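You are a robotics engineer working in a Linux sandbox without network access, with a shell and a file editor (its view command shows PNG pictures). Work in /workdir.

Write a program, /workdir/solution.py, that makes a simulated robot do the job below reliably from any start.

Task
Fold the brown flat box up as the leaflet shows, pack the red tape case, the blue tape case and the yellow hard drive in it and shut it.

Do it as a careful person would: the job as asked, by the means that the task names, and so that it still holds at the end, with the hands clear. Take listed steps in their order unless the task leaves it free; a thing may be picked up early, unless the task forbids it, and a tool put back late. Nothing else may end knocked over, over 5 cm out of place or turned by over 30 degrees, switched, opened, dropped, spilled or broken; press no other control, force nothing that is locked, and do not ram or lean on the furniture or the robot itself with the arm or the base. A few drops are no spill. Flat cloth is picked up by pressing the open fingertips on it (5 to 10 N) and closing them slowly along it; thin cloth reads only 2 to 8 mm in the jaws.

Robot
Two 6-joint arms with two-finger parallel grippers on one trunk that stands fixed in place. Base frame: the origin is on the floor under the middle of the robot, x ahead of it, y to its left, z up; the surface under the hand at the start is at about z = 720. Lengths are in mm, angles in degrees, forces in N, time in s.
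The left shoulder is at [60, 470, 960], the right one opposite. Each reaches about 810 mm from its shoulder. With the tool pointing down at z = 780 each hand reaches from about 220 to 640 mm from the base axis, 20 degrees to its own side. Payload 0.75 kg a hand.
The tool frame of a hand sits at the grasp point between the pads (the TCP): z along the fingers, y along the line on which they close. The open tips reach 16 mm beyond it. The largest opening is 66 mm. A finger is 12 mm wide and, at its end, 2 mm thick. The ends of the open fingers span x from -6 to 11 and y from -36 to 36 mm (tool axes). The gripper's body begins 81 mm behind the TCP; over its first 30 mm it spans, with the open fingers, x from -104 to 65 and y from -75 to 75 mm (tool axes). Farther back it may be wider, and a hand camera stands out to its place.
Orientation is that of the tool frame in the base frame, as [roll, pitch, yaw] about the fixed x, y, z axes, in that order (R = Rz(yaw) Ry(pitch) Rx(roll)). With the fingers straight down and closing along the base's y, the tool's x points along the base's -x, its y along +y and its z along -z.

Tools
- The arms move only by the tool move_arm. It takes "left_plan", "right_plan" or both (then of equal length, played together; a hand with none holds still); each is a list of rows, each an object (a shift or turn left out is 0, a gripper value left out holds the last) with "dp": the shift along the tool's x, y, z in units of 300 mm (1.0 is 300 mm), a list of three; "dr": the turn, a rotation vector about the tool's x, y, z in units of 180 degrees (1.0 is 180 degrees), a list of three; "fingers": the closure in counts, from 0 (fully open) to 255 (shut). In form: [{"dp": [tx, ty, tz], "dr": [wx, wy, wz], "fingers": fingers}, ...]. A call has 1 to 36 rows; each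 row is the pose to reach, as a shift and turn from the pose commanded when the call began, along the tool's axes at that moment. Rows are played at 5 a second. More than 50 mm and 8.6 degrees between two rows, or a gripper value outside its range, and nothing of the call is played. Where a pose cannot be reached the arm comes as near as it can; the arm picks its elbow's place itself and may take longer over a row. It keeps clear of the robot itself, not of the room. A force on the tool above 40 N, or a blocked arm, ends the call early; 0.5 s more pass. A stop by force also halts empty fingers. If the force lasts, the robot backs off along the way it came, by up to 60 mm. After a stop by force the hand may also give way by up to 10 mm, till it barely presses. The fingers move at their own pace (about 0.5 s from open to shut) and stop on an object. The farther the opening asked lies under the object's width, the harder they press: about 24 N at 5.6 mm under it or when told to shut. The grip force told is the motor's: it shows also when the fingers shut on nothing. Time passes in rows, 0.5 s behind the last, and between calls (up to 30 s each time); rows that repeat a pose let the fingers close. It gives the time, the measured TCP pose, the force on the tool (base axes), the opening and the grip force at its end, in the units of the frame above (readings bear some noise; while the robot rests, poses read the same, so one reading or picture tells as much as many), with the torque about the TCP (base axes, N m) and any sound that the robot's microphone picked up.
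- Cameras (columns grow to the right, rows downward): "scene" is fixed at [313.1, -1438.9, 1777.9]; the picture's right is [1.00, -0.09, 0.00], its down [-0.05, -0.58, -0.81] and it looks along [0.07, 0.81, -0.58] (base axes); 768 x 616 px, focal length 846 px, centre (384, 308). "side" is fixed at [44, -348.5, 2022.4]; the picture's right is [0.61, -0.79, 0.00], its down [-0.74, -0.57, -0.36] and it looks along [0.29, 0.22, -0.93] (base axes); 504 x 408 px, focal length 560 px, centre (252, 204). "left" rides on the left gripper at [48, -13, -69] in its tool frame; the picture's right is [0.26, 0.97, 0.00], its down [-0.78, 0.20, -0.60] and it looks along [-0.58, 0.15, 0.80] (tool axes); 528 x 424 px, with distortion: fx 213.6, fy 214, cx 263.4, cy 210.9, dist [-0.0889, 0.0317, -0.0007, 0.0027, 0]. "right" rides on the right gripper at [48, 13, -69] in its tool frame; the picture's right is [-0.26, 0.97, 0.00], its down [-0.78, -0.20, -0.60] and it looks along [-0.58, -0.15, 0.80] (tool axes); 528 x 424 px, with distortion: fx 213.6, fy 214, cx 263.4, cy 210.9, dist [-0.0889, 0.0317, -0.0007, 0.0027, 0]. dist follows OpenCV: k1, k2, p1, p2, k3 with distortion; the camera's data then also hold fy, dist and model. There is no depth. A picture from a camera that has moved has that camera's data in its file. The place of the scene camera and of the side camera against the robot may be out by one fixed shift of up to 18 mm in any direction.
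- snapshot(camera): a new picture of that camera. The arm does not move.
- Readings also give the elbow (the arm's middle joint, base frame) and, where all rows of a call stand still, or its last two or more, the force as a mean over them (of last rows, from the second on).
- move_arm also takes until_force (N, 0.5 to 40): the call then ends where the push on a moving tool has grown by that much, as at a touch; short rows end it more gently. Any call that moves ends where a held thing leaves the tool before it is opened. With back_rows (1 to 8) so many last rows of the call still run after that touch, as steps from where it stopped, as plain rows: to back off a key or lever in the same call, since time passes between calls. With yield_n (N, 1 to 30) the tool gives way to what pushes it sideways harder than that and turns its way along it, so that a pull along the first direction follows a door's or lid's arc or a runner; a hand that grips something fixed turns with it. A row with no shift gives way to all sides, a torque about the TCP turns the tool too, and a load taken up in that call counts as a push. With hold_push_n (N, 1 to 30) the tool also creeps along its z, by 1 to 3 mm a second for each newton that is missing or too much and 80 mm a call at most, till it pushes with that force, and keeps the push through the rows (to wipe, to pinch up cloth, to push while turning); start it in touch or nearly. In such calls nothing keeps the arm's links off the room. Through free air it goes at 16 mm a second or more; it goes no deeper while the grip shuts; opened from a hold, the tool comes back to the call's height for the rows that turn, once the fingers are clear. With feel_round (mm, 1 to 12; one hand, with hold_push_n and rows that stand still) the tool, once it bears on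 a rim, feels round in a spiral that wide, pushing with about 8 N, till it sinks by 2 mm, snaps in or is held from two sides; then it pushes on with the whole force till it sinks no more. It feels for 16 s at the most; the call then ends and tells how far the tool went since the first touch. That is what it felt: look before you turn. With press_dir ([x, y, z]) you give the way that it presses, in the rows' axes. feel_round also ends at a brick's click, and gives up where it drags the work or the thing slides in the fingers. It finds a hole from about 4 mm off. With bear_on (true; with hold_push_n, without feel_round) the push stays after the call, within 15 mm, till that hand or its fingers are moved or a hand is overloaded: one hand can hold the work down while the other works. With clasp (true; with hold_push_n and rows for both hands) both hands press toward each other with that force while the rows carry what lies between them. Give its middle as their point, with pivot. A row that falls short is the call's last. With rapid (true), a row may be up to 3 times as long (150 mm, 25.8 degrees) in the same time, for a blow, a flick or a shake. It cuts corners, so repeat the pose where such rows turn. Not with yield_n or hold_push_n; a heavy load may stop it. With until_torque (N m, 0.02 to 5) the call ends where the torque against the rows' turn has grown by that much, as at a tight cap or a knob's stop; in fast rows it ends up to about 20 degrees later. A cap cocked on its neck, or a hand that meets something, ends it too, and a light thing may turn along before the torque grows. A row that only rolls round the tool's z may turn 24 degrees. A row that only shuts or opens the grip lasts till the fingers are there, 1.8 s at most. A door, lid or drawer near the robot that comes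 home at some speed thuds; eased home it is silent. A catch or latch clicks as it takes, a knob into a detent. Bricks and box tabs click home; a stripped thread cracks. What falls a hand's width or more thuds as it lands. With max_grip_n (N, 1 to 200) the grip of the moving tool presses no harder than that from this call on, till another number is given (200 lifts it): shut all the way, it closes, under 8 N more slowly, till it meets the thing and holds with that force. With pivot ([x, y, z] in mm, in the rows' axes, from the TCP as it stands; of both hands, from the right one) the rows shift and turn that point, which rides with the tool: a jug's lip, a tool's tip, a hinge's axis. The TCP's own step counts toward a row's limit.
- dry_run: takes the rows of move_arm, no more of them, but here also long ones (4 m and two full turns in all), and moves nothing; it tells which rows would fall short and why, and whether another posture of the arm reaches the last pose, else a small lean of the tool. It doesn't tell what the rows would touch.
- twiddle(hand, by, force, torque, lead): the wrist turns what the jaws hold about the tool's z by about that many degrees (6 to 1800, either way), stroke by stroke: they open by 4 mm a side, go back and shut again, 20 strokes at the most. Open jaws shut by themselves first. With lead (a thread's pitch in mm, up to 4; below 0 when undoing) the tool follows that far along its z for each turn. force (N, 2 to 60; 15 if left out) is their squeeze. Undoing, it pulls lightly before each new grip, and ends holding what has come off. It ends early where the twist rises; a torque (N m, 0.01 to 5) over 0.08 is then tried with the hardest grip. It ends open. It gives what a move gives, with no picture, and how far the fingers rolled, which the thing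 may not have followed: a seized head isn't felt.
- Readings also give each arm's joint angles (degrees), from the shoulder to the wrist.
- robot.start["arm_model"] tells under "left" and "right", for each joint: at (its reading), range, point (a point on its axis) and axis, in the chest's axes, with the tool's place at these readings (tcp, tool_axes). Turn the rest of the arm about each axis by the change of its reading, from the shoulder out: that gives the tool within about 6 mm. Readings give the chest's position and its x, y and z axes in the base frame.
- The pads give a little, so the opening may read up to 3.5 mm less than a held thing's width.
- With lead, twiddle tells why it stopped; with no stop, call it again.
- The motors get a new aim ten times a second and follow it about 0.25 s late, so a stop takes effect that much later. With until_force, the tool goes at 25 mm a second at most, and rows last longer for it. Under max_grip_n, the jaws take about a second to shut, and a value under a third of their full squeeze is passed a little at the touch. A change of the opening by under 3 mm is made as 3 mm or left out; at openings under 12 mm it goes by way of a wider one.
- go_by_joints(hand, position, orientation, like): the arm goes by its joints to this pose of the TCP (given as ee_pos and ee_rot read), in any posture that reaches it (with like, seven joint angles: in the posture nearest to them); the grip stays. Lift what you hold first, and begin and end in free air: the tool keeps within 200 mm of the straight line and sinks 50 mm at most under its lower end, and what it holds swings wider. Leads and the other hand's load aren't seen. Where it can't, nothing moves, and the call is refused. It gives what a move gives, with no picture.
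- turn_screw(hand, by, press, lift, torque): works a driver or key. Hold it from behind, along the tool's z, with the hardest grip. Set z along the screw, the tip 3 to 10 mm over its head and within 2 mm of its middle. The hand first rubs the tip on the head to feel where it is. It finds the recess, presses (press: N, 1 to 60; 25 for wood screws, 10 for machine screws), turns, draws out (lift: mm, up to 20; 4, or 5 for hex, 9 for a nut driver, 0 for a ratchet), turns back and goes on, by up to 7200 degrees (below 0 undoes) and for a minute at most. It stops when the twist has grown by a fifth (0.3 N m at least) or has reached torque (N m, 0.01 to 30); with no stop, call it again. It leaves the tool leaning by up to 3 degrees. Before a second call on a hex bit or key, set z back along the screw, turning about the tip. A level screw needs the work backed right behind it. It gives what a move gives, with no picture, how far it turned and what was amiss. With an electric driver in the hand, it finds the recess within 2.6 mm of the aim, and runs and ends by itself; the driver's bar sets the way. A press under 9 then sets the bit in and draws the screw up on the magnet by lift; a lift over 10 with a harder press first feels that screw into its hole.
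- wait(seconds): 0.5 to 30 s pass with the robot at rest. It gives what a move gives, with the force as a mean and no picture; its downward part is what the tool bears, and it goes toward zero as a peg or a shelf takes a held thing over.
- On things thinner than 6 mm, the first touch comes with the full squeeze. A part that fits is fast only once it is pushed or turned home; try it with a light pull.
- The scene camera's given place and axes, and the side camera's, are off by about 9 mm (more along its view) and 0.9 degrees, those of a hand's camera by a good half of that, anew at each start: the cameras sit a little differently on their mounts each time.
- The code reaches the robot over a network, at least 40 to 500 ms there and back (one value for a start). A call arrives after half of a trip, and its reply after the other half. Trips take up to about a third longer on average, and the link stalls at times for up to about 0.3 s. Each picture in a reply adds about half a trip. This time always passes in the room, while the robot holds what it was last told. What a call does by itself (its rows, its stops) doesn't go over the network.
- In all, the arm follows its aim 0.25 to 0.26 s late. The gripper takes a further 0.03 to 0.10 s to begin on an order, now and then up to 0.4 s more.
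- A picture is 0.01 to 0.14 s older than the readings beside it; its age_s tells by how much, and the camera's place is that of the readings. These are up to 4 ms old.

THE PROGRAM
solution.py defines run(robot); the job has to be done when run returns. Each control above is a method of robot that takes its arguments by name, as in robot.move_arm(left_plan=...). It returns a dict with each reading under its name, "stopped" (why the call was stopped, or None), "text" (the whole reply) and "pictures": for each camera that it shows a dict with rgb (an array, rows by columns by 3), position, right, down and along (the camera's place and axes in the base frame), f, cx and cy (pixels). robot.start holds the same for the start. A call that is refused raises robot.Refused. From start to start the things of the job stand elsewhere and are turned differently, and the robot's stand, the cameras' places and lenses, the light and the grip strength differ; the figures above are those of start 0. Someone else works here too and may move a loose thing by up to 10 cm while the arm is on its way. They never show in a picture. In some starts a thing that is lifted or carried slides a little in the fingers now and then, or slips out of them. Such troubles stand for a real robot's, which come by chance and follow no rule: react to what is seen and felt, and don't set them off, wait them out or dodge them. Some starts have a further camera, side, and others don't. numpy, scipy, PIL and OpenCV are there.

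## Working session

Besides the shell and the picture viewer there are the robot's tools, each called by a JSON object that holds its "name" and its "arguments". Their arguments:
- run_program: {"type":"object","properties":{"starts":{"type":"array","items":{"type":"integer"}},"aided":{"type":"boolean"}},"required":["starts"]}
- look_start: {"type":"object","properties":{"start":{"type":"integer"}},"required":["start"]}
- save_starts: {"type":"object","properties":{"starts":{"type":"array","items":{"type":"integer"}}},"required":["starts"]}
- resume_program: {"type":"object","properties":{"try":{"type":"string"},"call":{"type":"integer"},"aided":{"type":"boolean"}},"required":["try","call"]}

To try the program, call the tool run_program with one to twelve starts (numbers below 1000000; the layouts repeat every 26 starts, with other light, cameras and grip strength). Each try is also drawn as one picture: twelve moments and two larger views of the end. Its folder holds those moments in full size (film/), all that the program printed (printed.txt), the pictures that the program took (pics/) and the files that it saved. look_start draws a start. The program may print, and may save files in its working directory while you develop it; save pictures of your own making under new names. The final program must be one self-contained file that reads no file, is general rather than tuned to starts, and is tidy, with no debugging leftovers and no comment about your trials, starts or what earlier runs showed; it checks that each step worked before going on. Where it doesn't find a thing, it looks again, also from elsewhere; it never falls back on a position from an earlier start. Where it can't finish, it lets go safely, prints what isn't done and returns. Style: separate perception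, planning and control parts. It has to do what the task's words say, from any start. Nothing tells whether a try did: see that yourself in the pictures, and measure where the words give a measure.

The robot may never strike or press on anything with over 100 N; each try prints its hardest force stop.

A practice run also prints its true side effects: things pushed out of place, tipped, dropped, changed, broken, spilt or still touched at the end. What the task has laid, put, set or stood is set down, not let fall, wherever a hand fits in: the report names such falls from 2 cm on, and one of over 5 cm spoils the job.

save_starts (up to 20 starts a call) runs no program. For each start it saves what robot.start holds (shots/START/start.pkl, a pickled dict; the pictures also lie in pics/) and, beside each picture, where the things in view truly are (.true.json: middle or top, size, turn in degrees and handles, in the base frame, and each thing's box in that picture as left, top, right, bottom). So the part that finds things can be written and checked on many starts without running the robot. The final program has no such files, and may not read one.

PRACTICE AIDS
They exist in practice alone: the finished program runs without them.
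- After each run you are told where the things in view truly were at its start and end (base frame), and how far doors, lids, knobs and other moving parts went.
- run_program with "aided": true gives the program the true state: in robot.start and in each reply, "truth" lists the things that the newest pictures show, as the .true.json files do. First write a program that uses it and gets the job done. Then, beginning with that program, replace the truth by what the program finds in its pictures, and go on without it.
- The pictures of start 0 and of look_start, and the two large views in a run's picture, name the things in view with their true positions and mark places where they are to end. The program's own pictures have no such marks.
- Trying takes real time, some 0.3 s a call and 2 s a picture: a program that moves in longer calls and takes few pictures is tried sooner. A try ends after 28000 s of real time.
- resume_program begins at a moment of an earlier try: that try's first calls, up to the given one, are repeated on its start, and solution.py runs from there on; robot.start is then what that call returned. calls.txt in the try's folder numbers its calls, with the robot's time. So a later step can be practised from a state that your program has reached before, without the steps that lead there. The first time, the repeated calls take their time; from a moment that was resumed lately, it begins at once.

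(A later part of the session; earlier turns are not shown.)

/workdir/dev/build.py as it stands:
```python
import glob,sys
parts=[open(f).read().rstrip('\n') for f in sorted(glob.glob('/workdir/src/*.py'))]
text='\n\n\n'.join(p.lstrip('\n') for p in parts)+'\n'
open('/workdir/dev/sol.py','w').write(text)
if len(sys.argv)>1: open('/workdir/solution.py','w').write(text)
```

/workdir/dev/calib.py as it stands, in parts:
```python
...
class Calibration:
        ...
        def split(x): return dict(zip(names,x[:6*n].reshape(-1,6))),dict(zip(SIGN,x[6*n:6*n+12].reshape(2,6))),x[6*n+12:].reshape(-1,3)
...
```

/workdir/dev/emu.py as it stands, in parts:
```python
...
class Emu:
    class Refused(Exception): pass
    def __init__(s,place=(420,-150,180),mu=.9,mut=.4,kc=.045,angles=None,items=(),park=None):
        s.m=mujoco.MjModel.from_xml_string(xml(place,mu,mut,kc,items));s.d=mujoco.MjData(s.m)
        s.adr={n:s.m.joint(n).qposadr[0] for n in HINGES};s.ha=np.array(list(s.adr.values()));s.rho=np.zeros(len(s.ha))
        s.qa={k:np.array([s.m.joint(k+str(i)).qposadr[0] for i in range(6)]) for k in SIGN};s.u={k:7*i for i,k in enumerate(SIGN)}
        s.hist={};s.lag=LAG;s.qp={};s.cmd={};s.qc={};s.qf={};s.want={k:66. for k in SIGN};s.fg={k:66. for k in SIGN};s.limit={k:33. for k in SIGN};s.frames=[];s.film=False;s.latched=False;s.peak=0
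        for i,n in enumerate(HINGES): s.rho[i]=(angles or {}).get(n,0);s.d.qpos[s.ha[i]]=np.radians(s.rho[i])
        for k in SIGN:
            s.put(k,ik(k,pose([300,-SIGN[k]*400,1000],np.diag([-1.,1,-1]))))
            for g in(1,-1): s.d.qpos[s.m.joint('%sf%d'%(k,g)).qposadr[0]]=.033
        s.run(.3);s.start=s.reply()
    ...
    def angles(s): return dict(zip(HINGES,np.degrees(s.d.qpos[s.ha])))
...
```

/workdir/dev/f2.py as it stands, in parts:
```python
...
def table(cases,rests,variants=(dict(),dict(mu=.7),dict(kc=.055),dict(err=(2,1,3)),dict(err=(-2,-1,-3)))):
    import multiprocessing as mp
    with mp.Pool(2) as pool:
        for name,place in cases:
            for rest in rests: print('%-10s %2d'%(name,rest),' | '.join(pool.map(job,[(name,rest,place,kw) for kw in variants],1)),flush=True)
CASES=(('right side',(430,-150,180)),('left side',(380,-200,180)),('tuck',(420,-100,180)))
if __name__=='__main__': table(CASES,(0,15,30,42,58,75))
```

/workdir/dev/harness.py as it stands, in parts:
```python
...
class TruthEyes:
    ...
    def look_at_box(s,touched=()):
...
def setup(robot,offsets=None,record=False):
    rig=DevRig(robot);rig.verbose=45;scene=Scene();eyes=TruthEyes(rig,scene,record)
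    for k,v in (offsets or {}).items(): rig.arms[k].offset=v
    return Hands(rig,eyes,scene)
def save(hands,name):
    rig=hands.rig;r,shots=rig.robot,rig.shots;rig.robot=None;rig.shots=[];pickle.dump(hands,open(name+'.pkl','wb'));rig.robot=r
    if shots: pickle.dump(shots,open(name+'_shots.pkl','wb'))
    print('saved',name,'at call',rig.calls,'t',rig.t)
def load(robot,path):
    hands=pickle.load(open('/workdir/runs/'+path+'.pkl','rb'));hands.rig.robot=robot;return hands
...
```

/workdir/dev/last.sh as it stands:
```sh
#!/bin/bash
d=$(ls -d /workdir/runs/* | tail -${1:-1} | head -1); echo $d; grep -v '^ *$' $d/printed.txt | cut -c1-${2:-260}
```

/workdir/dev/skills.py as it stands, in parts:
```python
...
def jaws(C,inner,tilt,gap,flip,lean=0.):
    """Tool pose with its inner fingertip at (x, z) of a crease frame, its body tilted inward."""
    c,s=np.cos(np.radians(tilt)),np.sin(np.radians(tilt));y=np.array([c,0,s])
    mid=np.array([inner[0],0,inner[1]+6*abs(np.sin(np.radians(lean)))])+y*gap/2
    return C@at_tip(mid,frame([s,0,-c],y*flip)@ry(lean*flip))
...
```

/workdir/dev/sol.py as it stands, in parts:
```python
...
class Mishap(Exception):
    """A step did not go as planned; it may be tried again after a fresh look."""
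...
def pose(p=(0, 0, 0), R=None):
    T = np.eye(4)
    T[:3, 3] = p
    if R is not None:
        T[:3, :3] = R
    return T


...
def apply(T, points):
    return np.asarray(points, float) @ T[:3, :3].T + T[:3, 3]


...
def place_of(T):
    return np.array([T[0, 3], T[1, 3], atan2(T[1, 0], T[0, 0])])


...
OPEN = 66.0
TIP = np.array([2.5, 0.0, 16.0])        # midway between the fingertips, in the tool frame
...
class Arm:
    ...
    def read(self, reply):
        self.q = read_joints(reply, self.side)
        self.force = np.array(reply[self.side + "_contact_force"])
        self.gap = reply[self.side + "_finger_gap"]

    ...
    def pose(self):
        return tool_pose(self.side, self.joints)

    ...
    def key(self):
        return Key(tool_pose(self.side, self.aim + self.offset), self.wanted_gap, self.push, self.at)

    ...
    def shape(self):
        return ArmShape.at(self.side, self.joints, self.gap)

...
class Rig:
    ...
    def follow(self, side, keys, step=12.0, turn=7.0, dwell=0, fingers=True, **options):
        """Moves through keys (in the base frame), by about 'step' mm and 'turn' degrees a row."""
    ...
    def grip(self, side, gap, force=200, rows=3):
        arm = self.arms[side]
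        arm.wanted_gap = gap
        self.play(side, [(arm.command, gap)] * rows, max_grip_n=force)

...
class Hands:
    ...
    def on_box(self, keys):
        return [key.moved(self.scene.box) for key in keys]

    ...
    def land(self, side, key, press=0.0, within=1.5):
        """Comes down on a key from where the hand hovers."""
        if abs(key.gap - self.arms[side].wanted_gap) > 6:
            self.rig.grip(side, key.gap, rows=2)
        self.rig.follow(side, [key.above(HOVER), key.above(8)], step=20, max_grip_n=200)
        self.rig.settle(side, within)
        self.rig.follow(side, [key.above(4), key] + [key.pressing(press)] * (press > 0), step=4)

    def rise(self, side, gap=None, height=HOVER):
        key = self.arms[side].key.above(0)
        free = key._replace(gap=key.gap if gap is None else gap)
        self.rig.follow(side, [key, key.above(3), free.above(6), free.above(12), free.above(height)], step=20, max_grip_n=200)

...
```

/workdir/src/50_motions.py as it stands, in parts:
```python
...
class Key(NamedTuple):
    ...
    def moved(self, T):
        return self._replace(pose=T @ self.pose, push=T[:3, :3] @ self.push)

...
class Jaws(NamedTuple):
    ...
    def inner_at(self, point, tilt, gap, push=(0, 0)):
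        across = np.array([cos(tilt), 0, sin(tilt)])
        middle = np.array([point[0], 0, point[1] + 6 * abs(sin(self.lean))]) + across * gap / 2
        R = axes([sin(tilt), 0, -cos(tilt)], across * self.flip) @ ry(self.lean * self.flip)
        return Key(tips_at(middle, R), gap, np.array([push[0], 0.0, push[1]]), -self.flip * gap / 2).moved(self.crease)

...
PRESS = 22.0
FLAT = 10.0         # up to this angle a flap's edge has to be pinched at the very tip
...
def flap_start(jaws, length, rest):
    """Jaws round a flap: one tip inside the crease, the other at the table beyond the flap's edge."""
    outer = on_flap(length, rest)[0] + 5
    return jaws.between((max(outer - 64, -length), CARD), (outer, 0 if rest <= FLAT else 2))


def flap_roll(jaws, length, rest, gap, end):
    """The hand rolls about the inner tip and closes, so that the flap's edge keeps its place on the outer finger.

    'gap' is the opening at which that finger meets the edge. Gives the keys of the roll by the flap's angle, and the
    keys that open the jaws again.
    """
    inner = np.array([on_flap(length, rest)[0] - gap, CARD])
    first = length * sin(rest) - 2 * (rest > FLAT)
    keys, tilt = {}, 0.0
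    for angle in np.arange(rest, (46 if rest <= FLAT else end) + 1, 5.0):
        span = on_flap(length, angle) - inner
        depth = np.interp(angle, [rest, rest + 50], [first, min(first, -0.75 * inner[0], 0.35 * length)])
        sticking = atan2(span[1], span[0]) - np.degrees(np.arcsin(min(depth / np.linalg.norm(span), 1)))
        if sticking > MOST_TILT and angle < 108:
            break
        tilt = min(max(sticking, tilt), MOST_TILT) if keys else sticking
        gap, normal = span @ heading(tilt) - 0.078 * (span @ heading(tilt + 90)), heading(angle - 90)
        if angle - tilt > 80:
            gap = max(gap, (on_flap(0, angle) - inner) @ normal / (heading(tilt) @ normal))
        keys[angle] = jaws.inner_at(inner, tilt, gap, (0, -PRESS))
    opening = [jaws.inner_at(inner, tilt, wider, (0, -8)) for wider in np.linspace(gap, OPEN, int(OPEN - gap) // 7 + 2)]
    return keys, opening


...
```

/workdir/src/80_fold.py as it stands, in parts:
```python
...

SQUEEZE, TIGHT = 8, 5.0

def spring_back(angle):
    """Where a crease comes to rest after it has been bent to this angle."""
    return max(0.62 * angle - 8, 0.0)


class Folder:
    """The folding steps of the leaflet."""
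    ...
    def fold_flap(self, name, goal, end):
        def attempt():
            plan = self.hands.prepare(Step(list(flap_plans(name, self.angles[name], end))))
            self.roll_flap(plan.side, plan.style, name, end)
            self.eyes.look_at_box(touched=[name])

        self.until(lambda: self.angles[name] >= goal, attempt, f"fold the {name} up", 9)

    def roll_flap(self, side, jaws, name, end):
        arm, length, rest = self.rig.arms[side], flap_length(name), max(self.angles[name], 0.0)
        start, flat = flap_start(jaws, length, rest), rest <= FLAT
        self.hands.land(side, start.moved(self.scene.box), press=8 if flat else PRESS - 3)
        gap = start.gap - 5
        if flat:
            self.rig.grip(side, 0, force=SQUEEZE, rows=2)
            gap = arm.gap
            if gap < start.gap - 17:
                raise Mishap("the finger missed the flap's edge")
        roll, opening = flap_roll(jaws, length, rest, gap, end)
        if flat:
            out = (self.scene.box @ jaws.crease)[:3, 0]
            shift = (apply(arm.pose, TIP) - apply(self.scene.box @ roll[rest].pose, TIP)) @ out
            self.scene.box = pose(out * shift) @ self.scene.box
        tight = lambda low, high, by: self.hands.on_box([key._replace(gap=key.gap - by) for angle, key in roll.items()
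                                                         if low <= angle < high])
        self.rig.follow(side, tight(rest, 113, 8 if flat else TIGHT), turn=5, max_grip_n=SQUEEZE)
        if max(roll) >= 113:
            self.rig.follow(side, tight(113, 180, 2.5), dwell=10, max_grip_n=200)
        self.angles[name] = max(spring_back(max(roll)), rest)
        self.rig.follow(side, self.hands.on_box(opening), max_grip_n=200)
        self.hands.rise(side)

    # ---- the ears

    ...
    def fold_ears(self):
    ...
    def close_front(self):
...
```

{"name": "resume_program", "arguments": {"try": "007_start17", "call": 34, "aided": true}}

```text
start 17: the program ran to its end; ended at 258 s after 124 calls; force stops 0; side effects: none; picture: runs/020_start17/film.png
truly, at the start (base frame, mm): brown flat box middle [400.0, -77.0, 721.0], turned -178.0 degrees; red tape case middle [481.0, 347.0, 740.0], turned 28.0 degrees; brown flat box inside top [400.0, -79.0, 723.0], turned -178.0 degrees; blue tape case middle [521.0, 272.0, 740.0], turned 28.0 degrees; yellow hard drive middle [561.0, 197.0, 740.0], turned 28.0 degrees; brown flat box right side middle [277.0, -81.0, 721.0], turned to 0.0 degrees (shut 90.0, open 0.0); brown flat box right front ear middle [274.0, 19.0, 721.0], turned to -0.0 degrees (shut 90.0, open 0.0); brown flat box right back ear middle [280.0, -178.0, 721.0], turned to 0.0 degrees (shut 90.0, open 0.0); brown flat box front wall middle [397.0, 21.0, 721.0], turned to -0.0 degrees (shut 90.0, open 0.0); brown flat box wall top middle [397.0, 46.0, 721.0], turned to -0.0 degrees (shut 90.0, open 0.0); brown flat box back wall middle [403.0, -176.0, 721.0], turned to -0.0 degrees (shut 90.0, open 0.0); brown flat box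 inner wall middle [396.0, 70.0, 721.0], turned to 0.0 degrees (shut 90.0, open 0.0); brown flat box right lid wing middle [293.0, -275.0, 721.0], turned to 0.0 degrees (shut 90.0, open 0.0); brown flat box lid middle [406.0, -269.0, 721.0], turned to 0.0 degrees (shut 90.0, open 0.0); brown flat box left side middle [523.0, -74.0, 721.0], turned to 0.0 degrees (shut 90.0, open 0.0); small work board middle [521.0, 272.0, 726.0], turned 28.0 degrees
truly, at the end (base frame, mm): brown flat box middle [411.0, -72.0, 721.0], turned 180.0 degrees; red tape case middle [481.0, 347.0, 740.0], turned 28.0 degrees; brown flat box inside top [411.0, -74.0, 723.0], turned 180.0 degrees; blue tape case middle [521.0, 272.0, 740.0], turned 28.0 degrees; yellow hard drive middle [561.0, 197.0, 740.0], turned 28.0 degrees; brown flat box right side middle [289.0, -72.0, 727.0], turned to 14.0 degrees (shut 90.0, open 0.0); brown flat box right back ear middle [289.0, -169.0, 727.0], turned to 0.1 degrees (shut 90.0, open 0.0); brown flat box right front ear middle [290.0, 29.0, 727.0], turned to -0.0 degrees (shut 90.0, open 0.0); brown flat box back wall middle [411.0, -171.0, 722.0], turned to 0.0 degrees (shut 90.0, open 0.0); brown flat box front wall middle [412.0, 26.0, 722.0], turned to 0.3 degrees (shut 90.0, open 0.0); brown flat box wall top middle [412.0, 51.0, 722.0], turned to -0.0 degrees (shut 90.0, open 0.0); brown flat box right lid wing middle [297.0, -266.0, 722.0], turned to 0.2 degrees (shut 90.0, open 0.0); brown flat box inner wall middle [412.0, 75.0, 722.0], turned to -0.0 degrees (shut 90.0, open 0.0); brown flat box lid middle [410.0, -264.0, 722.0], turned to -0.0 degrees (shut 90.0, open 0.0); brown flat box left side middle [535.0, -73.0, 722.0], turned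 to 0.1 degrees (shut 90.0, open 0.0); brown flat box left back ear middle [534.0, -171.0, 722.0], turned to 0.3 degrees (shut 90.0, open 0.0)
truly, parts that move: brown flat box right side turns from 90 (shut) to 0 (open) degrees: 0 at the start, 0 to 33.9 on the way, 14 at the end; brown flat box right front ear turns from 90 (shut) to 0 (open) degrees: -0 at the start, -0 to -0 on the way, -0 at the end; brown flat box right back ear turns from 90 (shut) to 0 (open) degrees: 0 at the start, 0 to 0.1 on the way, 0.1 at the end; brown flat box front wall turns from 90 (shut) to 0 (open) degrees: -0 at the start, -0 to 0.3 on the way, 0.3 at the end; brown flat box wall top turns from 90 (shut) to 0 (open) degrees: -0 at the start, -0 to -0 on the way, -0 at the end; brown flat box back wall turns from 90 (shut) to 0 (open) degrees: -0 at the start, -0 to 0.1 on the way, 0 at the end; brown flat box inner wall turns from 90 (shut) to 0 (open) degrees: 0 at the start, 0 to 0 on the way, -0 at the end; brown flat box right lid wing turns from 90 (shut) to 0 (open) degrees: 0 at the start, 0 to 0.2 on the way, 0.2 at the end
```

```bash
cd /workdir; dev/last.sh 1 200 | head -40
```

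```text
/workdir/runs/020_start17
B 0 t21 pre g53.9/3 Fz15 a0 | shut g53.6/10 Fz20 a0 | roll g52.6/10 Fz21 a20 box [400, -77] -179.0 rs=4
C 0 t20 shut g55.0/12 Fz17 a4 | roll g53.5/11 Fz21 a25 box [404, -78] -179.0 
D 0 t19 shut g54.6/11 Fz18 a6 | roll g53.0/10 Fz20 a27 box [404, -79] -179.0 rs=8
B 1.5 t21 pre g54.6/4 Fz12 a8 | shut g54.2/10 Fz22 a8 | roll g52.7/10 Fz19 a29 box [405, -78] -179.0 
B -1.5 t21 pre g53.9/1 Fz19 a9 | shut g45.0/10 Fz30 a9 | roll g40.1/9 Fz21 a27 box [401, -78] -180.0 rs=11
C 1.5 t20 shut g53.3/11 Fz19 a11 | roll g51.2/11 Fz20 a32 box [405, -79] 180.0 
C -1.5 t17 shut g40.8/11 Fz23 a12 | roll g39.2/12 Fz21 a33 box [406, -76] 180.0 
D 1.5 t20 shut g54.5/11 Fz18 a13 | roll g52.6/8 Fz22 a34 box [408, -76] 180.0 
D -1.5 t13 shut g49.9/0 Fz26 a13 | roll g49.0/0 Fz19 a13 box [408, -76] 180.0 
C -3 t20 shut g37.0/12 Fz27 a9 | roll g34.1/10 Fz23 a33 box [405, -73] -180.0 
C 3 t18 shut g52.8/12 Fz20 a13 | roll g50.9/12 Fz23 a34 box [411, -72] 180.0 rs=14
```

```bash
cd /workdir; python3 - <<'E'
s=open('src/80_fold.py').read()
a=s.index("        self.hands.land(side, start.moved(self.scene.box), press=8");b=s.index("        self.hands.rise(side)\n\n    # ---- the ears")
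s=s[:a]+'''        self.hands.land(side, start.moved(self.scene.box), press=15 if flat else PRESS - 3)
        gap = start.gap - 5
        if flat:
            self.rig.grip(side, 0, force=EDGE_PINCH, rows=1)
            gap = arm.gap
            if gap < length - 14:
                raise Mishap("the finger missed the flap's edge")
        roll, opening = flap_roll(jaws, length, rest, gap, end)
        tight = lambda low, high, by: self.hands.on_box([key._replace(gap=key.gap - by) for angle, key in roll.items()
                                                         if low <= angle < high])
        if flat:
            out = (self.scene.box @ jaws.crease)[:3, 0]
            shift = (apply(arm.pose, TIP) - apply(self.scene.box @ roll[rest].pose, TIP)) @ out
            self.scene.box = pose(out * shift) @ self.scene.box
            self.rig.follow(side, tight(rest, 113, 0), turn=5, fingers=False)
        else:
            self.rig.follow(side, tight(rest, 113, 5), turn=5, max_grip_n=SQUEEZE)
        if max(roll) >= 113:
            self.rig.follow(side, tight(113, 180, 2.5), dwell=10, max_grip_n=200)
        self.angles[name] = max(spring_back(max(roll)), rest)
        arm.wanted_gap = arm.gap
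        self.rig.follow(side, self.hands.on_box([key for key in opening if key.gap >= min(arm.gap, OPEN)]), max_grip_n=200)
'''+s[b:]
s=s.replace("SQUEEZE, TIGHT = 8, 5.0","SQUEEZE, EDGE_PINCH = 8, 13")
open('src/80_fold.py','w').write(s)
s=open('src/50_motions.py').read()
s=s.replace("jaws.inner_at(inner, tilt, wider, (0, -8))","jaws.inner_at(inner, tilt, wider, (0, -15))")
s=s.replace("max(outer - 64, -length)","max(outer - (62 if rest <= FLAT else 64), -length)")
open('src/50_motions.py','w').write(s)
E
sed -i 's/mu=.9,mut=.4/mu=.9,mut=.55/' dev/emu.py
python3 dev/build.py; cat > solution.py <<'E'
import sys; sys.path.insert(0,'/workdir/dev')
from harness import *
@guard
def run(robot):
    import exp
    old,kw=pickle.load(open('/workdir/runs/007_start17/cal.pkl','rb'))
    hands=setup(robot,{k:a.offset for k,a in old.arm.items()},record=True);rig=hands.rig;rig.calls=34;F=Folder(hands);hands.eyes.look_at_box()
    F.fold_flap('right side',74,150);F.fold_flap('left side',74,150);save(hands,'sides')
    F.fold_ears();save(hands,'ears')
    rig.verbose=100
    F.close_front();save(hands,'front')
E
cd dev; time python3 -c "
from f2 import *
table(CASES,(0,19,45))"
```

```text
right side  0  39> 15 d 4 F29 |  39> 15 d 4 F31 |  38> 15 d 4 F27 |  34> 13 d 1 F27 |  41> 17 d 8 F29
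right side 19  85> 44 d 1 F26 |  84> 44 d 1 F26 |  85> 44 d 2 F26 |  83> 43 d 0 F27 |  88> 46 d 1 F27
right side 45 140> 79 d 2 F32 | 139> 79 d 2 F32 | 138> 79 d 2 F35 | 139> 79 d 2 F27 | 112> 61 d 1 F28
left side   0  36>  9 d17 F31 |  21>  4 d 3 F32 |  31> 12 d 3 F32 |  33>  9 d17 F32 |  35> 13 d 9 F33
left side  19  73> 36 d14 F28 |  67> 35 d15 F28 |  74> 37 d13 F28 |  69> 34 d16 F26 |  19> 19! d 1 F40
left side  45 138> 79 d 1 F28 | 138> 79 d 1 F29 | 137> 78 d 2 F28 | 137> 78 d 4 F27 | 112> 61 d 2 F30
tuck        0  43> 18 d 6 F27 |  33> 12 d 8 F27 |  43> 18 d 7 F27 |  39> 16 d 9 F24 |  44> 19 d 3 F31
tuck       19 102> 55 d 1 F27 |  99> 53 d 1 F25 | 102> 54 d 1 F26 | 137> 78 d 2 F27 | 106> 57 d 2 F33
tuck       45 145> 82 d 3 F27 | 140> 79 d 1 F32 | 137> 78 d 3 F32 | 135> 76 d 2 F26 | 144> 82 d 2 F27
real	0m53.126s
user	1m31.670s
sys	0m0.146s
```

{"name": "resume_program", "arguments": {"try": "007_start17", "call": 34, "aided": true}}

```text
start 17: the program ran to its end; ended at 272 s after 193 calls; force stops 1, the hardest at 40 N; side effects: masters is still touched; masters left side is still touched; picture: runs/021_start17/film.png
truly, at the start (base frame, mm): brown flat box middle [400.0, -77.0, 721.0], turned -178.0 degrees; red tape case middle [481.0, 347.0, 740.0], turned 28.0 degrees; brown flat box inside top [400.0, -79.0, 723.0], turned -178.0 degrees; blue tape case middle [521.0, 272.0, 740.0], turned 28.0 degrees; yellow hard drive middle [561.0, 197.0, 740.0], turned 28.0 degrees; brown flat box right side middle [277.0, -81.0, 721.0], turned to 0.0 degrees (shut 90.0, open 0.0); brown flat box right front ear middle [274.0, 19.0, 721.0], turned to -0.0 degrees (shut 90.0, open 0.0); brown flat box right back ear middle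 [280.0, -178.0, 721.0], turned to 0.0 degrees (shut 90.0, open 0.0); brown flat box front wall middle [397.0, 21.0, 721.0], turned to -0.0 degrees (shut 90.0, open 0.0); brown flat box wall top middle [397.0, 46.0, 721.0], turned to -0.0 degrees (shut 90.0, open 0.0); brown flat box back wall middle [403.0, -176.0, 721.0], turned to -0.0 degrees (shut 90.0, open 0.0); brown flat box inner wall middle [396.0, 70.0, 721.0], turned to 0.0 degrees (shut 90.0, open 0.0); brown flat box right lid wing middle [293.0, -275.0, 721.0], turned to 0.0 degrees (shut 90.0, open 0.0); brown flat box lid middle [406.0, -269.0, 721.0], turned to 0.0 degrees (shut 90.0, open 0.0); brown flat box left side middle [523.0, -74.0, 721.0], turned to 0.0 degrees (shut 90.0, open 0.0); small work board middle [521.0, 272.0, 726.0], turned 28.0 degrees
truly, at the end (base frame, mm): brown flat box middle [325.0, 341.0, 1036.0], turned -89.0 degrees; red tape case middle [481.0, 347.0, 740.0], turned 28.0 degrees; brown flat box inside top [327.0, 342.0, 1037.0], turned -89.0 degrees; blue tape case middle [521.0, 272.0, 740.0], turned 28.0 degrees; yellow hard drive middle [561.0, 197.0, 740.0], turned 28.0 degrees; brown flat box left side middle [324.0, 408.0, 979.0], turned to 132.1 degrees (shut 90.0, open 0.0); brown flat box left front ear middle [229.0, 423.0, 976.0], turned to -36.0 degrees (shut 90.0, open 0.0); brown flat box front wall middle [227.0, 340.0, 1036.0], turned to 0.2 degrees (shut 90.0, open 0.0); brown flat box wall top middle [202.0, 339.0, 1036.0], turned to 0.0 degrees (shut 90.0, open 0.0); brown flat box left back ear middle [417.0, 424.0, 976.0], turned to -36.1 degrees (shut 90.0, open 0.0); brown flat box inner wall middle [177.0, 339.0, 1036.0], turned to 0.0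 degrees (shut 90.0, open 0.0); brown flat box back wall middle [423.0, 342.0, 1035.0], turned to -1.2 degrees (shut 90.0, open 0.0); brown flat box right side middle [326.0, 291.0, 1131.0], turned to 80.0 degrees (shut 90.0, open 0.0); brown flat box right front ear middle [226.0, 286.0, 1134.0], turned to -10.4 degrees (shut 90.0, open 0.0); brown flat box right back ear middle [423.0, 289.0, 1133.0], turned to -10.4 degrees (shut 90.0, open 0.0); brown flat box left lid wing middle [518.0, 413.0, 946.0], turned to 0.4 degrees (shut 90.0, open 0.0)
truly, parts that move: brown flat box right side turns from 90 (shut) to 0 (open) degrees: 0 at the start, 0 to 147.7 on the way, 80 at the end; brown flat box right front ear turns from 90 (shut) to 0 (open) degrees: -0 at the start, -31.7 to -0 on the way, -10.4 at the end; brown flat box right back ear turns from 90 (shut) to 0 (open) degrees: 0 at the start, -31.7 to 0.1 on the way, -10.4 at the end; brown flat box front wall turns from 90 (shut) to 0 (open) degrees: -0 at the start, -0.6 to 1.1 on the way, 0.2 at the end; brown flat box wall top turns from 90 (shut) to 0 (open) degrees: -0 at the start, -0 to 0.4 on the way, 0 at the end; brown flat box back wall turns from 90 (shut) to 0 (open) degrees: -0 at the start, -1.3 to 1.4 on the way, -1.2 at the end; brown flat box inner wall turns from 90 (shut) to 0 (open) degrees: 0 at the start, 0 to 0.2 on the way, 0 at the end; brown flat box right lid wing turns from 90 (shut) to 0 (open) degrees: 0 at the start, 0 to 1.4 on the way, 1.3 at the end
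```

```bash
cd /workdir; dev/last.sh 1 200 | grep -v " r1 \| l1 " | head -150
```

```text
/workdir/runs/021_start17
44 r4 tip [119 -1 10] miss [0 -1 1] F [-0 1 2] gap 62 | box [400, -77] -178.0 
45 r5 tip [120 1 2] miss [1 0 0] F [-3 -4 23] gap 62 | box [401, -77] -178.0 
47 r10 tip [111 1 13] miss [-0 2 -5] F [2 2 16] gap 31 | box [398, -78] -178.0 rs=17
TEXT 48 stopped in row 2 (right hand): the force on the tool passed its limit at 40 N (the readings are from after the stop); the commanded pose is now the measured one
48 r4 tip [120 1 20] miss [1 0 -2] F [2 3 10] gap 54 | box [400, -77] -178.0 
fold the right side up: the right arm was stopped: stopped in row 2 (right hand): the force on the tool passed its limit at 40 N (the readings are from after the stop); the commanded pose is now the m
59 r4 tip [117 1 12] miss [1 1 -0] F [2 2 1] gap 66 | box [406, -75] -179.0 
60 r5 tip [118 1 4] miss [1 1 -0] F [-4 -3 15] gap 66 | box [406, -75] -179.0 
61 r14 tip [100 2 21] miss [0 2 -0] F [5 5 24] gap 47 | box [405, -75] -179.0 rs=76
62 r3 tip [106 1 28] miss [-2 0 -1] F [-5 -3 6] gap 65 | box [407, -74] -179.0 rs=37
67 look box [405, -74] -179.0 
73 r4 tip [111 30 12] miss [1 0 0] F [1 2 2] gap 66 | box [405, -74] -179.0 
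74 r5 tip [111 31 4] miss [1 0 -0] F [-6 -7 17] gap 66 | box [405, -74] -179.0 
75 r14 tip [88 30 17] miss [-2 1 -3] F [3 4 23] gap 34 | box [403, -75] -179.0 rs=110
76 r5 tip [99 31 29] miss [-4 -1 -1] F [-5 -3 5] gap 66 | box [408, -72] -178.0 rs=55
81 look box [403, -75] -178.0 
88 r4 tip [-1 -1 11] miss [-1 -1 -0] F [-1 -1 1] gap 0 | box [403, -75] -178.0 
89 r4 tip [0 -0 3] miss [0 -0 0] F [-0 0 17] gap 0 | box [403, -75] -178.0 
90 r4 tip [3 5 3] miss [-0 -2 0] F [-5 -6 2] gap 0 | box [386, -109] -177.0 
91 r2 tip [3 5 3] miss [-0 -1 0] F [-4 -6 4] gap 0 | box [386, -109] -177.0 
103 r4 tip [101 30 12] miss [0 -0 1] F [1 1 1] gap 64 | box [386, -110] -177.0 
104 r5 tip [103 31 2] miss [1 0 -0] F [-4 -4 20] gap 64 | box [386, -109] -177.0 
105 r12 tip [83 31 16] miss [-1 1 -1] F [6 5 22] gap 35 | box [385, -109] -177.0 rs=114
106 r18 tip [75 31 10] miss [2 1 0] F [5 3 25] gap 16 | box [384, -110] -177.0 rs=148 rfe=-32 rbe=-32
107 r8 tip [92 31 28] miss [-4 -3 0] F [-7 -5 5] gap 65 | box [391, -106] -177.0 rs=81 rfe=-10 rbe=-10
112 look box [386, -108] -177.0 tilt8 
TEXT 113 heard: thud
124 l4 tip [-116 -2 10] miss [3 -2 -2] F [1 -4 1] gap 62 | box [393, -21] -132.0 
127 l5 tip [-119 0 3] miss [0 -1 -0] F [2 5 17] gap 62 | box [393, -21] -132.0 
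129 l10 tip [-118 0 16] miss [-6 -2 -2] F [-5 -2 20] gap 42 | box [393, -19] -132.0 ls=38
130 l3 tip [-131 0 22] miss [-5 -1 -0] F [0 9 4] gap 65 | box [388, -26] -132.0 ls=14
135 look box [387, -28] -132.0 
141 l4 tip [-117 -32 11] miss [-0 -2 -1] F [-0 -3 1] gap 66 | box [387, -28] -132.0 
143 l5 tip [-118 -30 3] miss [-1 -0 -1] F [1 11 20] gap 66 | box [387, -28] -132.0 
144 l14 tip [-101 -31 21] miss [0 -1 -1] F [-1 -4 21] gap 46 | box [386, -27] -132.0 ls=78
145 l4 tip [-108 -30 28] miss [1 0 -0] F [3 7 5] gap 65 | box [386, -29] -132.0 ls=37
150 look box [387, -28] -132.0 tilt11 
156 l4 tip [-110 -30 11] miss [0 -0 -1] F [-0 -1 2] gap 66 | box [379, -23] -132.0 
157 l5 tip [-110 -32 3] miss [0 -2 -1] F [1 6 23] gap 66 | box [380, -23] -132.0 
158 l14 tip [-87 -32 17] miss [4 -2 -3] F [-0 -3 20] gap 33 | box [380, -23] -132.0 ls=113
159 l5 tip [-98 -31 29] miss [3 0 -0] F [5 7 6] gap 65 | box [380, -25] -132.0 ls=56
164 look box [382, -22] -132.0 tilt11 
177 r4 tip [105 -1 33] miss [-0 -1 -0] F [-1 -0 1] gap 25 | box [402, 29] -128.0 
178 r2 tip [107 -1 23] miss [1 -1 -2] F [0 0 2] gap 25 | box [402, 29] -128.0 
179 r3 tip [104 -1 23] miss [1 -1 -2] F [0 -0 5] gap 2 | box [401, 28] -128.0 
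180 r8 tip [104 -1 25] miss [0 -0 -0] F [5 4 1] gap 2 | box [401, 28] -148.0 
181 r2 tip [104 -2 25] miss [0 -1 -0] F [0 -0 1] gap 25 | box [401, 28] -148.0 
193 l4 tip [-99 -32 7] miss [1 -2 -3] F [1 -3 0] gap 66 | box [401, 28] -148.0 
197 l5 tip [-101 -30 2] miss [-0 1 -0] F [-3 9 22] gap 66 | box [401, 28] -148.0 
198 l12 tip [-80 -30 16] miss [3 -0 -1] F [1 -4 22] gap 36 | box [401, 28] -147.0 ls=117
TEXT 199 stopped in row 18 (left hand): the held thing left the tool; the commanded pose is now the measured one
199 l18 tip [-73 -30 9] miss [1 -0 -0] F [0 -0 6] gap 15 | box [401, 29] -147.0 ls=154 lfe=-60 lbe=-60
fold the left side up: the left arm was stopped: stopped in row 18 (left hand): the held thing left the tool; the commanded pose is now the measured one
saved sides at call 204 t 230.1
turn the right front ear in: no hand can get at the work
turn the right front ear in: no hand can get at the work
turn the right front ear in: no hand can get at the work
turn the right front ear in: no hand can get at the work
Traceback (most recent call last):
  File "/workdir/dev/harness.py", line 66, in run
    try: main(robot)
         ~~~~^^^^^^^
  File "solution.py", line 9, in run
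    F.fold_ears();save(hands,'ears')
    ~~~~~~~~~~~^^
  File "/workdir/dev/sol.py", line 1178, in fold_ears
    self.until(lambda: self.angles[name] >= 62, attempt, f"turn the {name} in", 4)
    ~~~~~~~~~~^^^^^^^^^^^^^^^^^^^^^^^^^^^^^^^^^^^^^^^^^^^^^^^^^^^^^^^^^^^^^^^^^^^^
  File "/workdir/dev/sol.py", line 1118, in until
    raise Stuck(f"could not {what}")
sol.Stuck: could not turn the right front ear in
```

```bash
cd /workdir/runs/021_start17; ls pics | grep png | tr '\n' ' ' | cut -c1-1500; echo; sed -n 105,114p calls.txt
```

```text
043_scene.png 044_left.png 045_right.png 046_scene.png 047_side.png 049_left.png 050_right.png 051_scene.png 052_side.png 061_left.png 062_right.png 063_scene.png 064_side.png 066_left.png 067_right.png 068_scene.png 069_side.png 076_left.png 077_right.png 078_scene.png 079_side.png 081_left.png 082_right.png 083_scene.png 084_side.png 091_left.png 092_right.png 093_scene.png 094_side.png 096_left.png 097_right.png 098_scene.png 099_side.png 107_left.png 108_right.png 109_scene.png 110_side.png 112_left.png 113_right.png 114_scene.png 115_side.png 125_left.png 126_right.png 127_scene.png 128_side.png 130_left.png 131_right.png 132_scene.png 133_side.png 136_left.png 137_right.png 138_scene.png 139_side.png 149_left.png 150_right.png 151_scene.png 152_side.png 154_left.png 155_right.png 156_scene.png 157_side.png 165_left.png 166_right.png 167_scene.png 168_side.png 170_left.png 171_right.png 172_scene.png 173_side.png 180_left.png 181_right.png 182_scene.png 183_side.png 186_left.png 187_right.png 188_scene.png 189_side.png 191_left.png 192_right.png 193_scene.png 194_side.png 203_left.png 204_right.png 205_scene.png 206_side.png 209_left.png 210_right.png 211_scene.png 212_side.png 222_left.png 223_right.png 224_scene.png 225_side.png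 229_left.png 230_right.png 231_scene.png 232_side.png 234_left.png 235_right.png 236_scene.png 237_side.png 238_left.png 239_right.png 240_scene.png 241_side.png 242_left.png 243_right.png 244_scene.png 245_side.png 246_left.png 247_right.png 2

105 118.0 s move_arm
106 122.3 s move_arm
107 124.6 s move_arm
108 127.1 s move_arm
109 127.3 s snapshot
110 127.5 s snapshot
111 127.8 s snapshot
112 128.0 s snapshot
113 131.3 s go_by_joints
114 131.4 s snapshot
```

View /workdir/runs/021_start17/film.png

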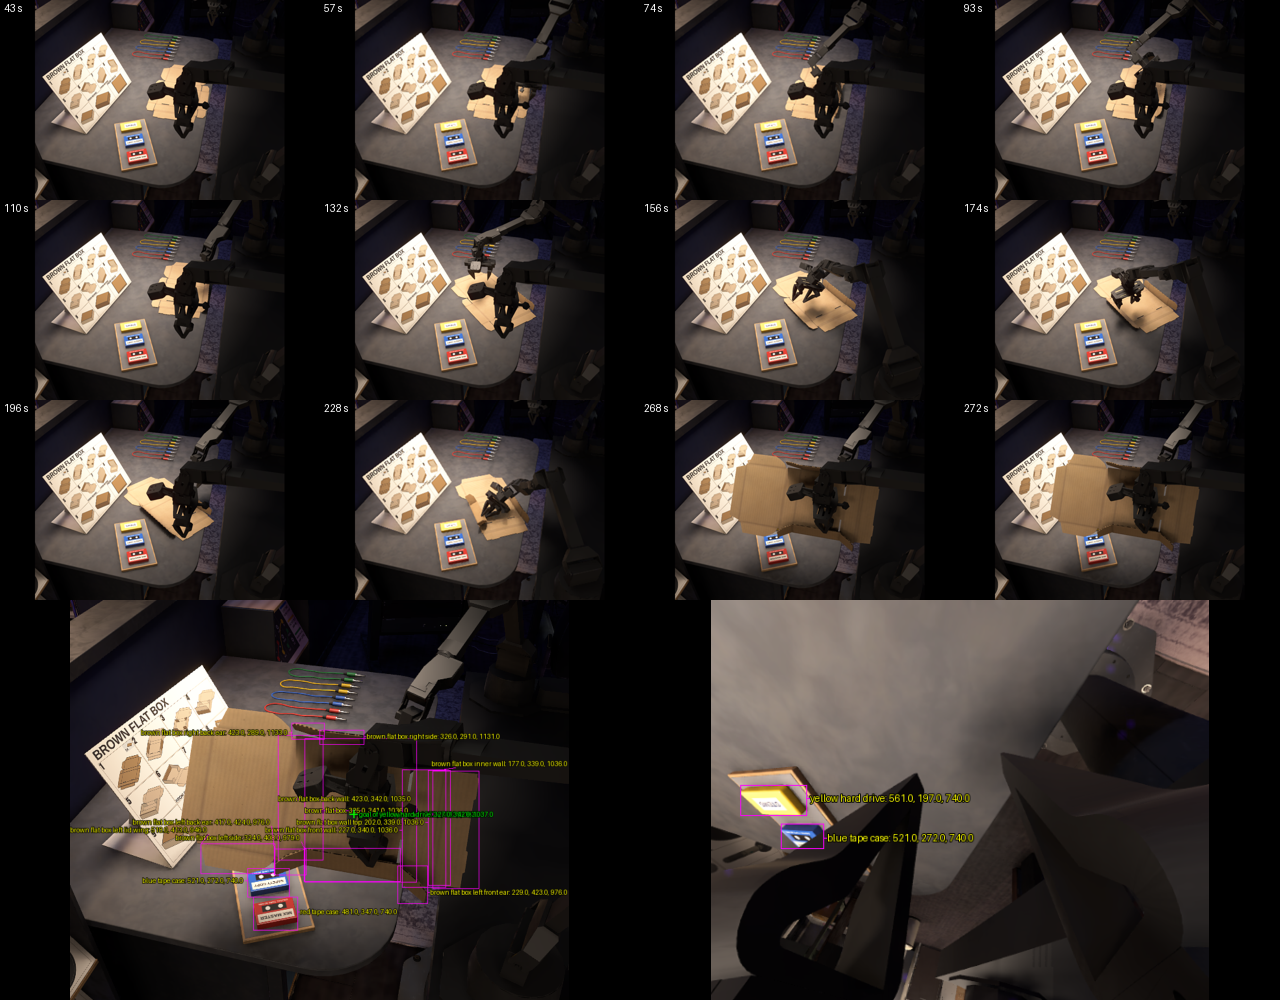

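```bash
cd /workdir; cat > dev/mont.py <<'E'
import sys,cv2,numpy as np
def mont(files,out='/workdir/viz/m.png',cols=2,w=600):
    T=[]
    for f in files:
        im=cv2.imread(f) if isinstance(f,str) else f
        im=cv2.resize(im,(w,int(w*.803)),interpolation=cv2.INTER_AREA if im.shape[1]>w else cv2.INTER_CUBIC)
        if isinstance(f,str): im=(255*(im/255.)**.65).astype('u1');cv2.putText(im,f.split('/')[-1],(4,14),0,.5,(0,255,255))
        T.append(im)
    while len(T)%cols: T.append(T[0]*0)
    cv2.imwrite(out,np.vstack([np.hstack(T[i:i+cols]) for i in range(0,len(T),cols)]))
if __name__=='__main__': mont(sys.argv[1:])
E
cd runs/021_start17/pics; python3 /workdir/dev/mont.py 136_left.png 137_right.png 138_scene.png 139_side.png
```

```text
(no output)
```

View /workdir/viz/m.png

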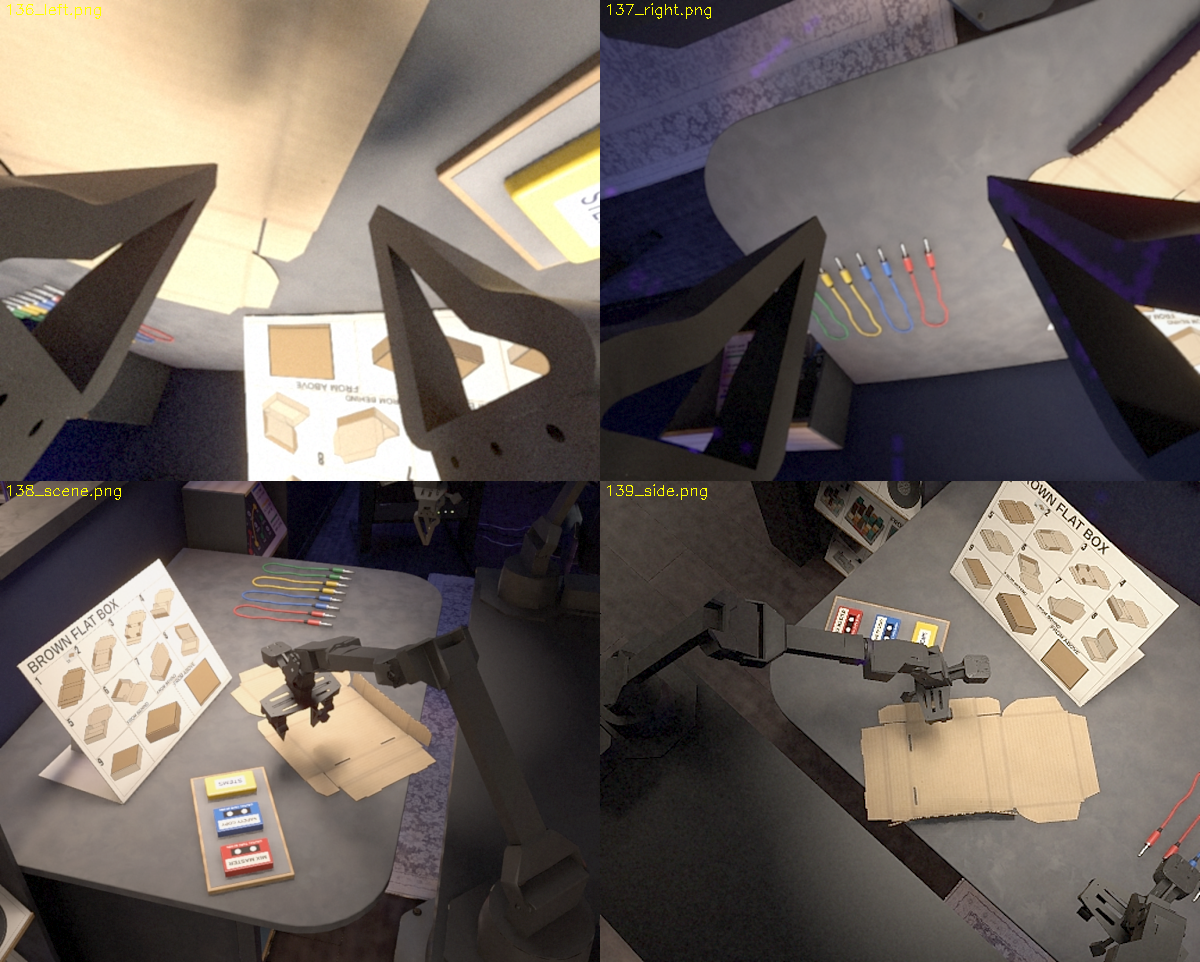

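```bash
cd /workdir/runs/021_start17/pics; python3 /workdir/dev/mont.py 126_right.png 127_scene.png 128_side.png 133_side.png
```

```text
(no output)
```

View /workdir/viz/m.png

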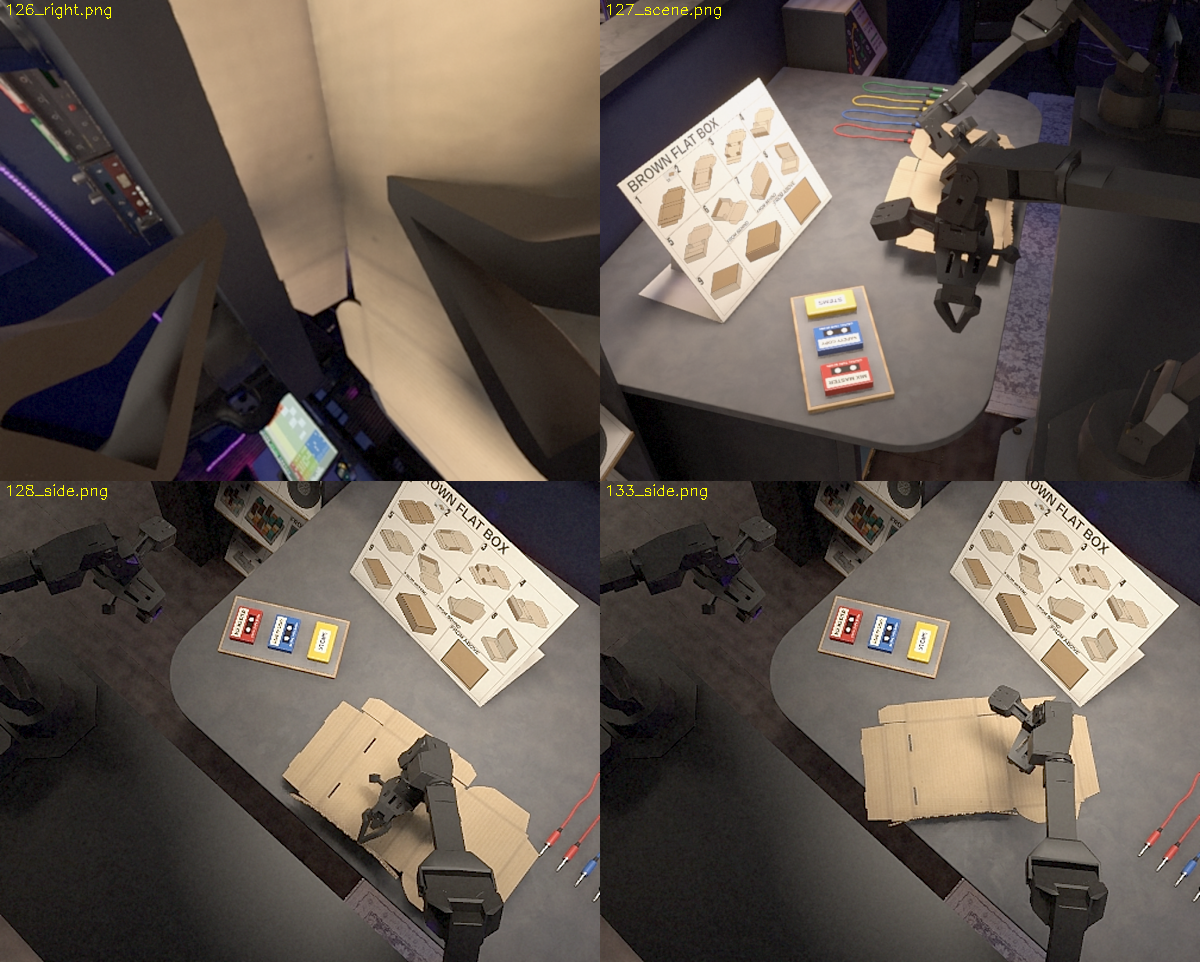

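```bash
cd /workdir/runs/021_start17/pics; ls | grep -v png | sed -n 1,3p; ls | grep true | head -3; cat 126_right.json | head -c 900; cd ..; python3 - <<'E'
import sys;sys.path.insert(0,'/workdir/dev')
from harness import *
S=pickle.load(open('sides_shots.pkl','rb'))
for c,cam,p,q,B,a in S:
    if c in(110,148,162): print(c,cam,p.keys(),q,place_of(B),{k:v for k,v in a.items() if abs(v)>1})
E
ls film
```

```text
043_scene.json
044_left.json
045_right.json
{"position": [360.7, -94.4, 847.2], "right": [0.6766, -0.184, -0.713], "down": [0.3863, -0.7356, 0.5565], "along": [-0.6269, -0.652, -0.4266], "f": 213.6, "cx": 263.4, "cy": 210.9, "fy": 214.0, "dist": [-0.0889, 0.0317, -0.0007, 0.0027, 0], "model": "radial", "age_s": 0.095}110 right dict_keys(['position', 'right', 'down', 'along', 'f', 'cx', 'cy', 'fy', 'dist', 'model', 'age_s', 'rgb']) {'left': (array([ 16.1, -21.2, 122. ,  -0.1,  77.7,  16.1]), 66.0), 'right': (array([ 40.7,  49.8,  73.3,  24.6,  98.2, 118.5]), 66.0)} [ 386.6 -108.4 -176.9] {'right side': 81.3, 'right front ear': -10.4, 'right back ear': -10.4}
148 right dict_keys(['position', 'right', 'down', 'along', 'f', 'cx', 'cy', 'fy', 'dist', 'model', 'age_s', 'rgb']) {'left': (array([ 63. ,  51.8,  68.4, -50.2,  72.6,  35.1]), 65.8), 'right': (array([ 16.8, -20.2, 122.1,  -2.4,  77.7,  14.4]), 66.0)} [ 387.2  -28.1 -131.8] {'back': 1.4, 'right side': 80.8, 'right front ear': -10.4, 'right back ear': -10.4, 'right wing': 1.4, 'left side': 37.3}
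162 right dict_keys(['position', 'right', 'down', 'along', 'f', 'cx', 'cy', 'fy', 'dist', 'model', 'age_s', 'rgb']) {'left': (array([ 64.7,  51.4,  70. , -51.3,  73.7,  36.7]), 66.0), 'right': (array([ 16.8, -20.3, 122.2,  -2.4,  77.7,  14.4]), 66.0)} [ 382.7  -22.7 -131.8] {'back': 1.3, 'right side': 80.7, 'right front ear': -10.4, 'right back ear': -10.4, 'right wing': 1.4, 'left side': 55.6}
00_43s.png
01_57s.png
02_74s.png
03_93s.png
04_110s.png
05_132s.png
06_156s.png
07_174s.png
08_196s.png
09_228s.png
10_268s.png
11_272s.png
```

```bash
cd /workdir/runs/021_start17/pics; python3 - <<'E'
import sys,cv2;sys.path.insert(0,'/workdir/dev')
from mont import mont
import numpy as np
g=lambda f,x,y,w:(255*(cv2.imread(f)[y:y+int(w*.803),x:x+w]/255.)**.6).astype('u1')
mont([g('156_scene.png',280,170,300),g('157_side.png',190,130,240),'154_left.png',g('128_side.png',200,180,240)])
E
```

```text
(no output)
```

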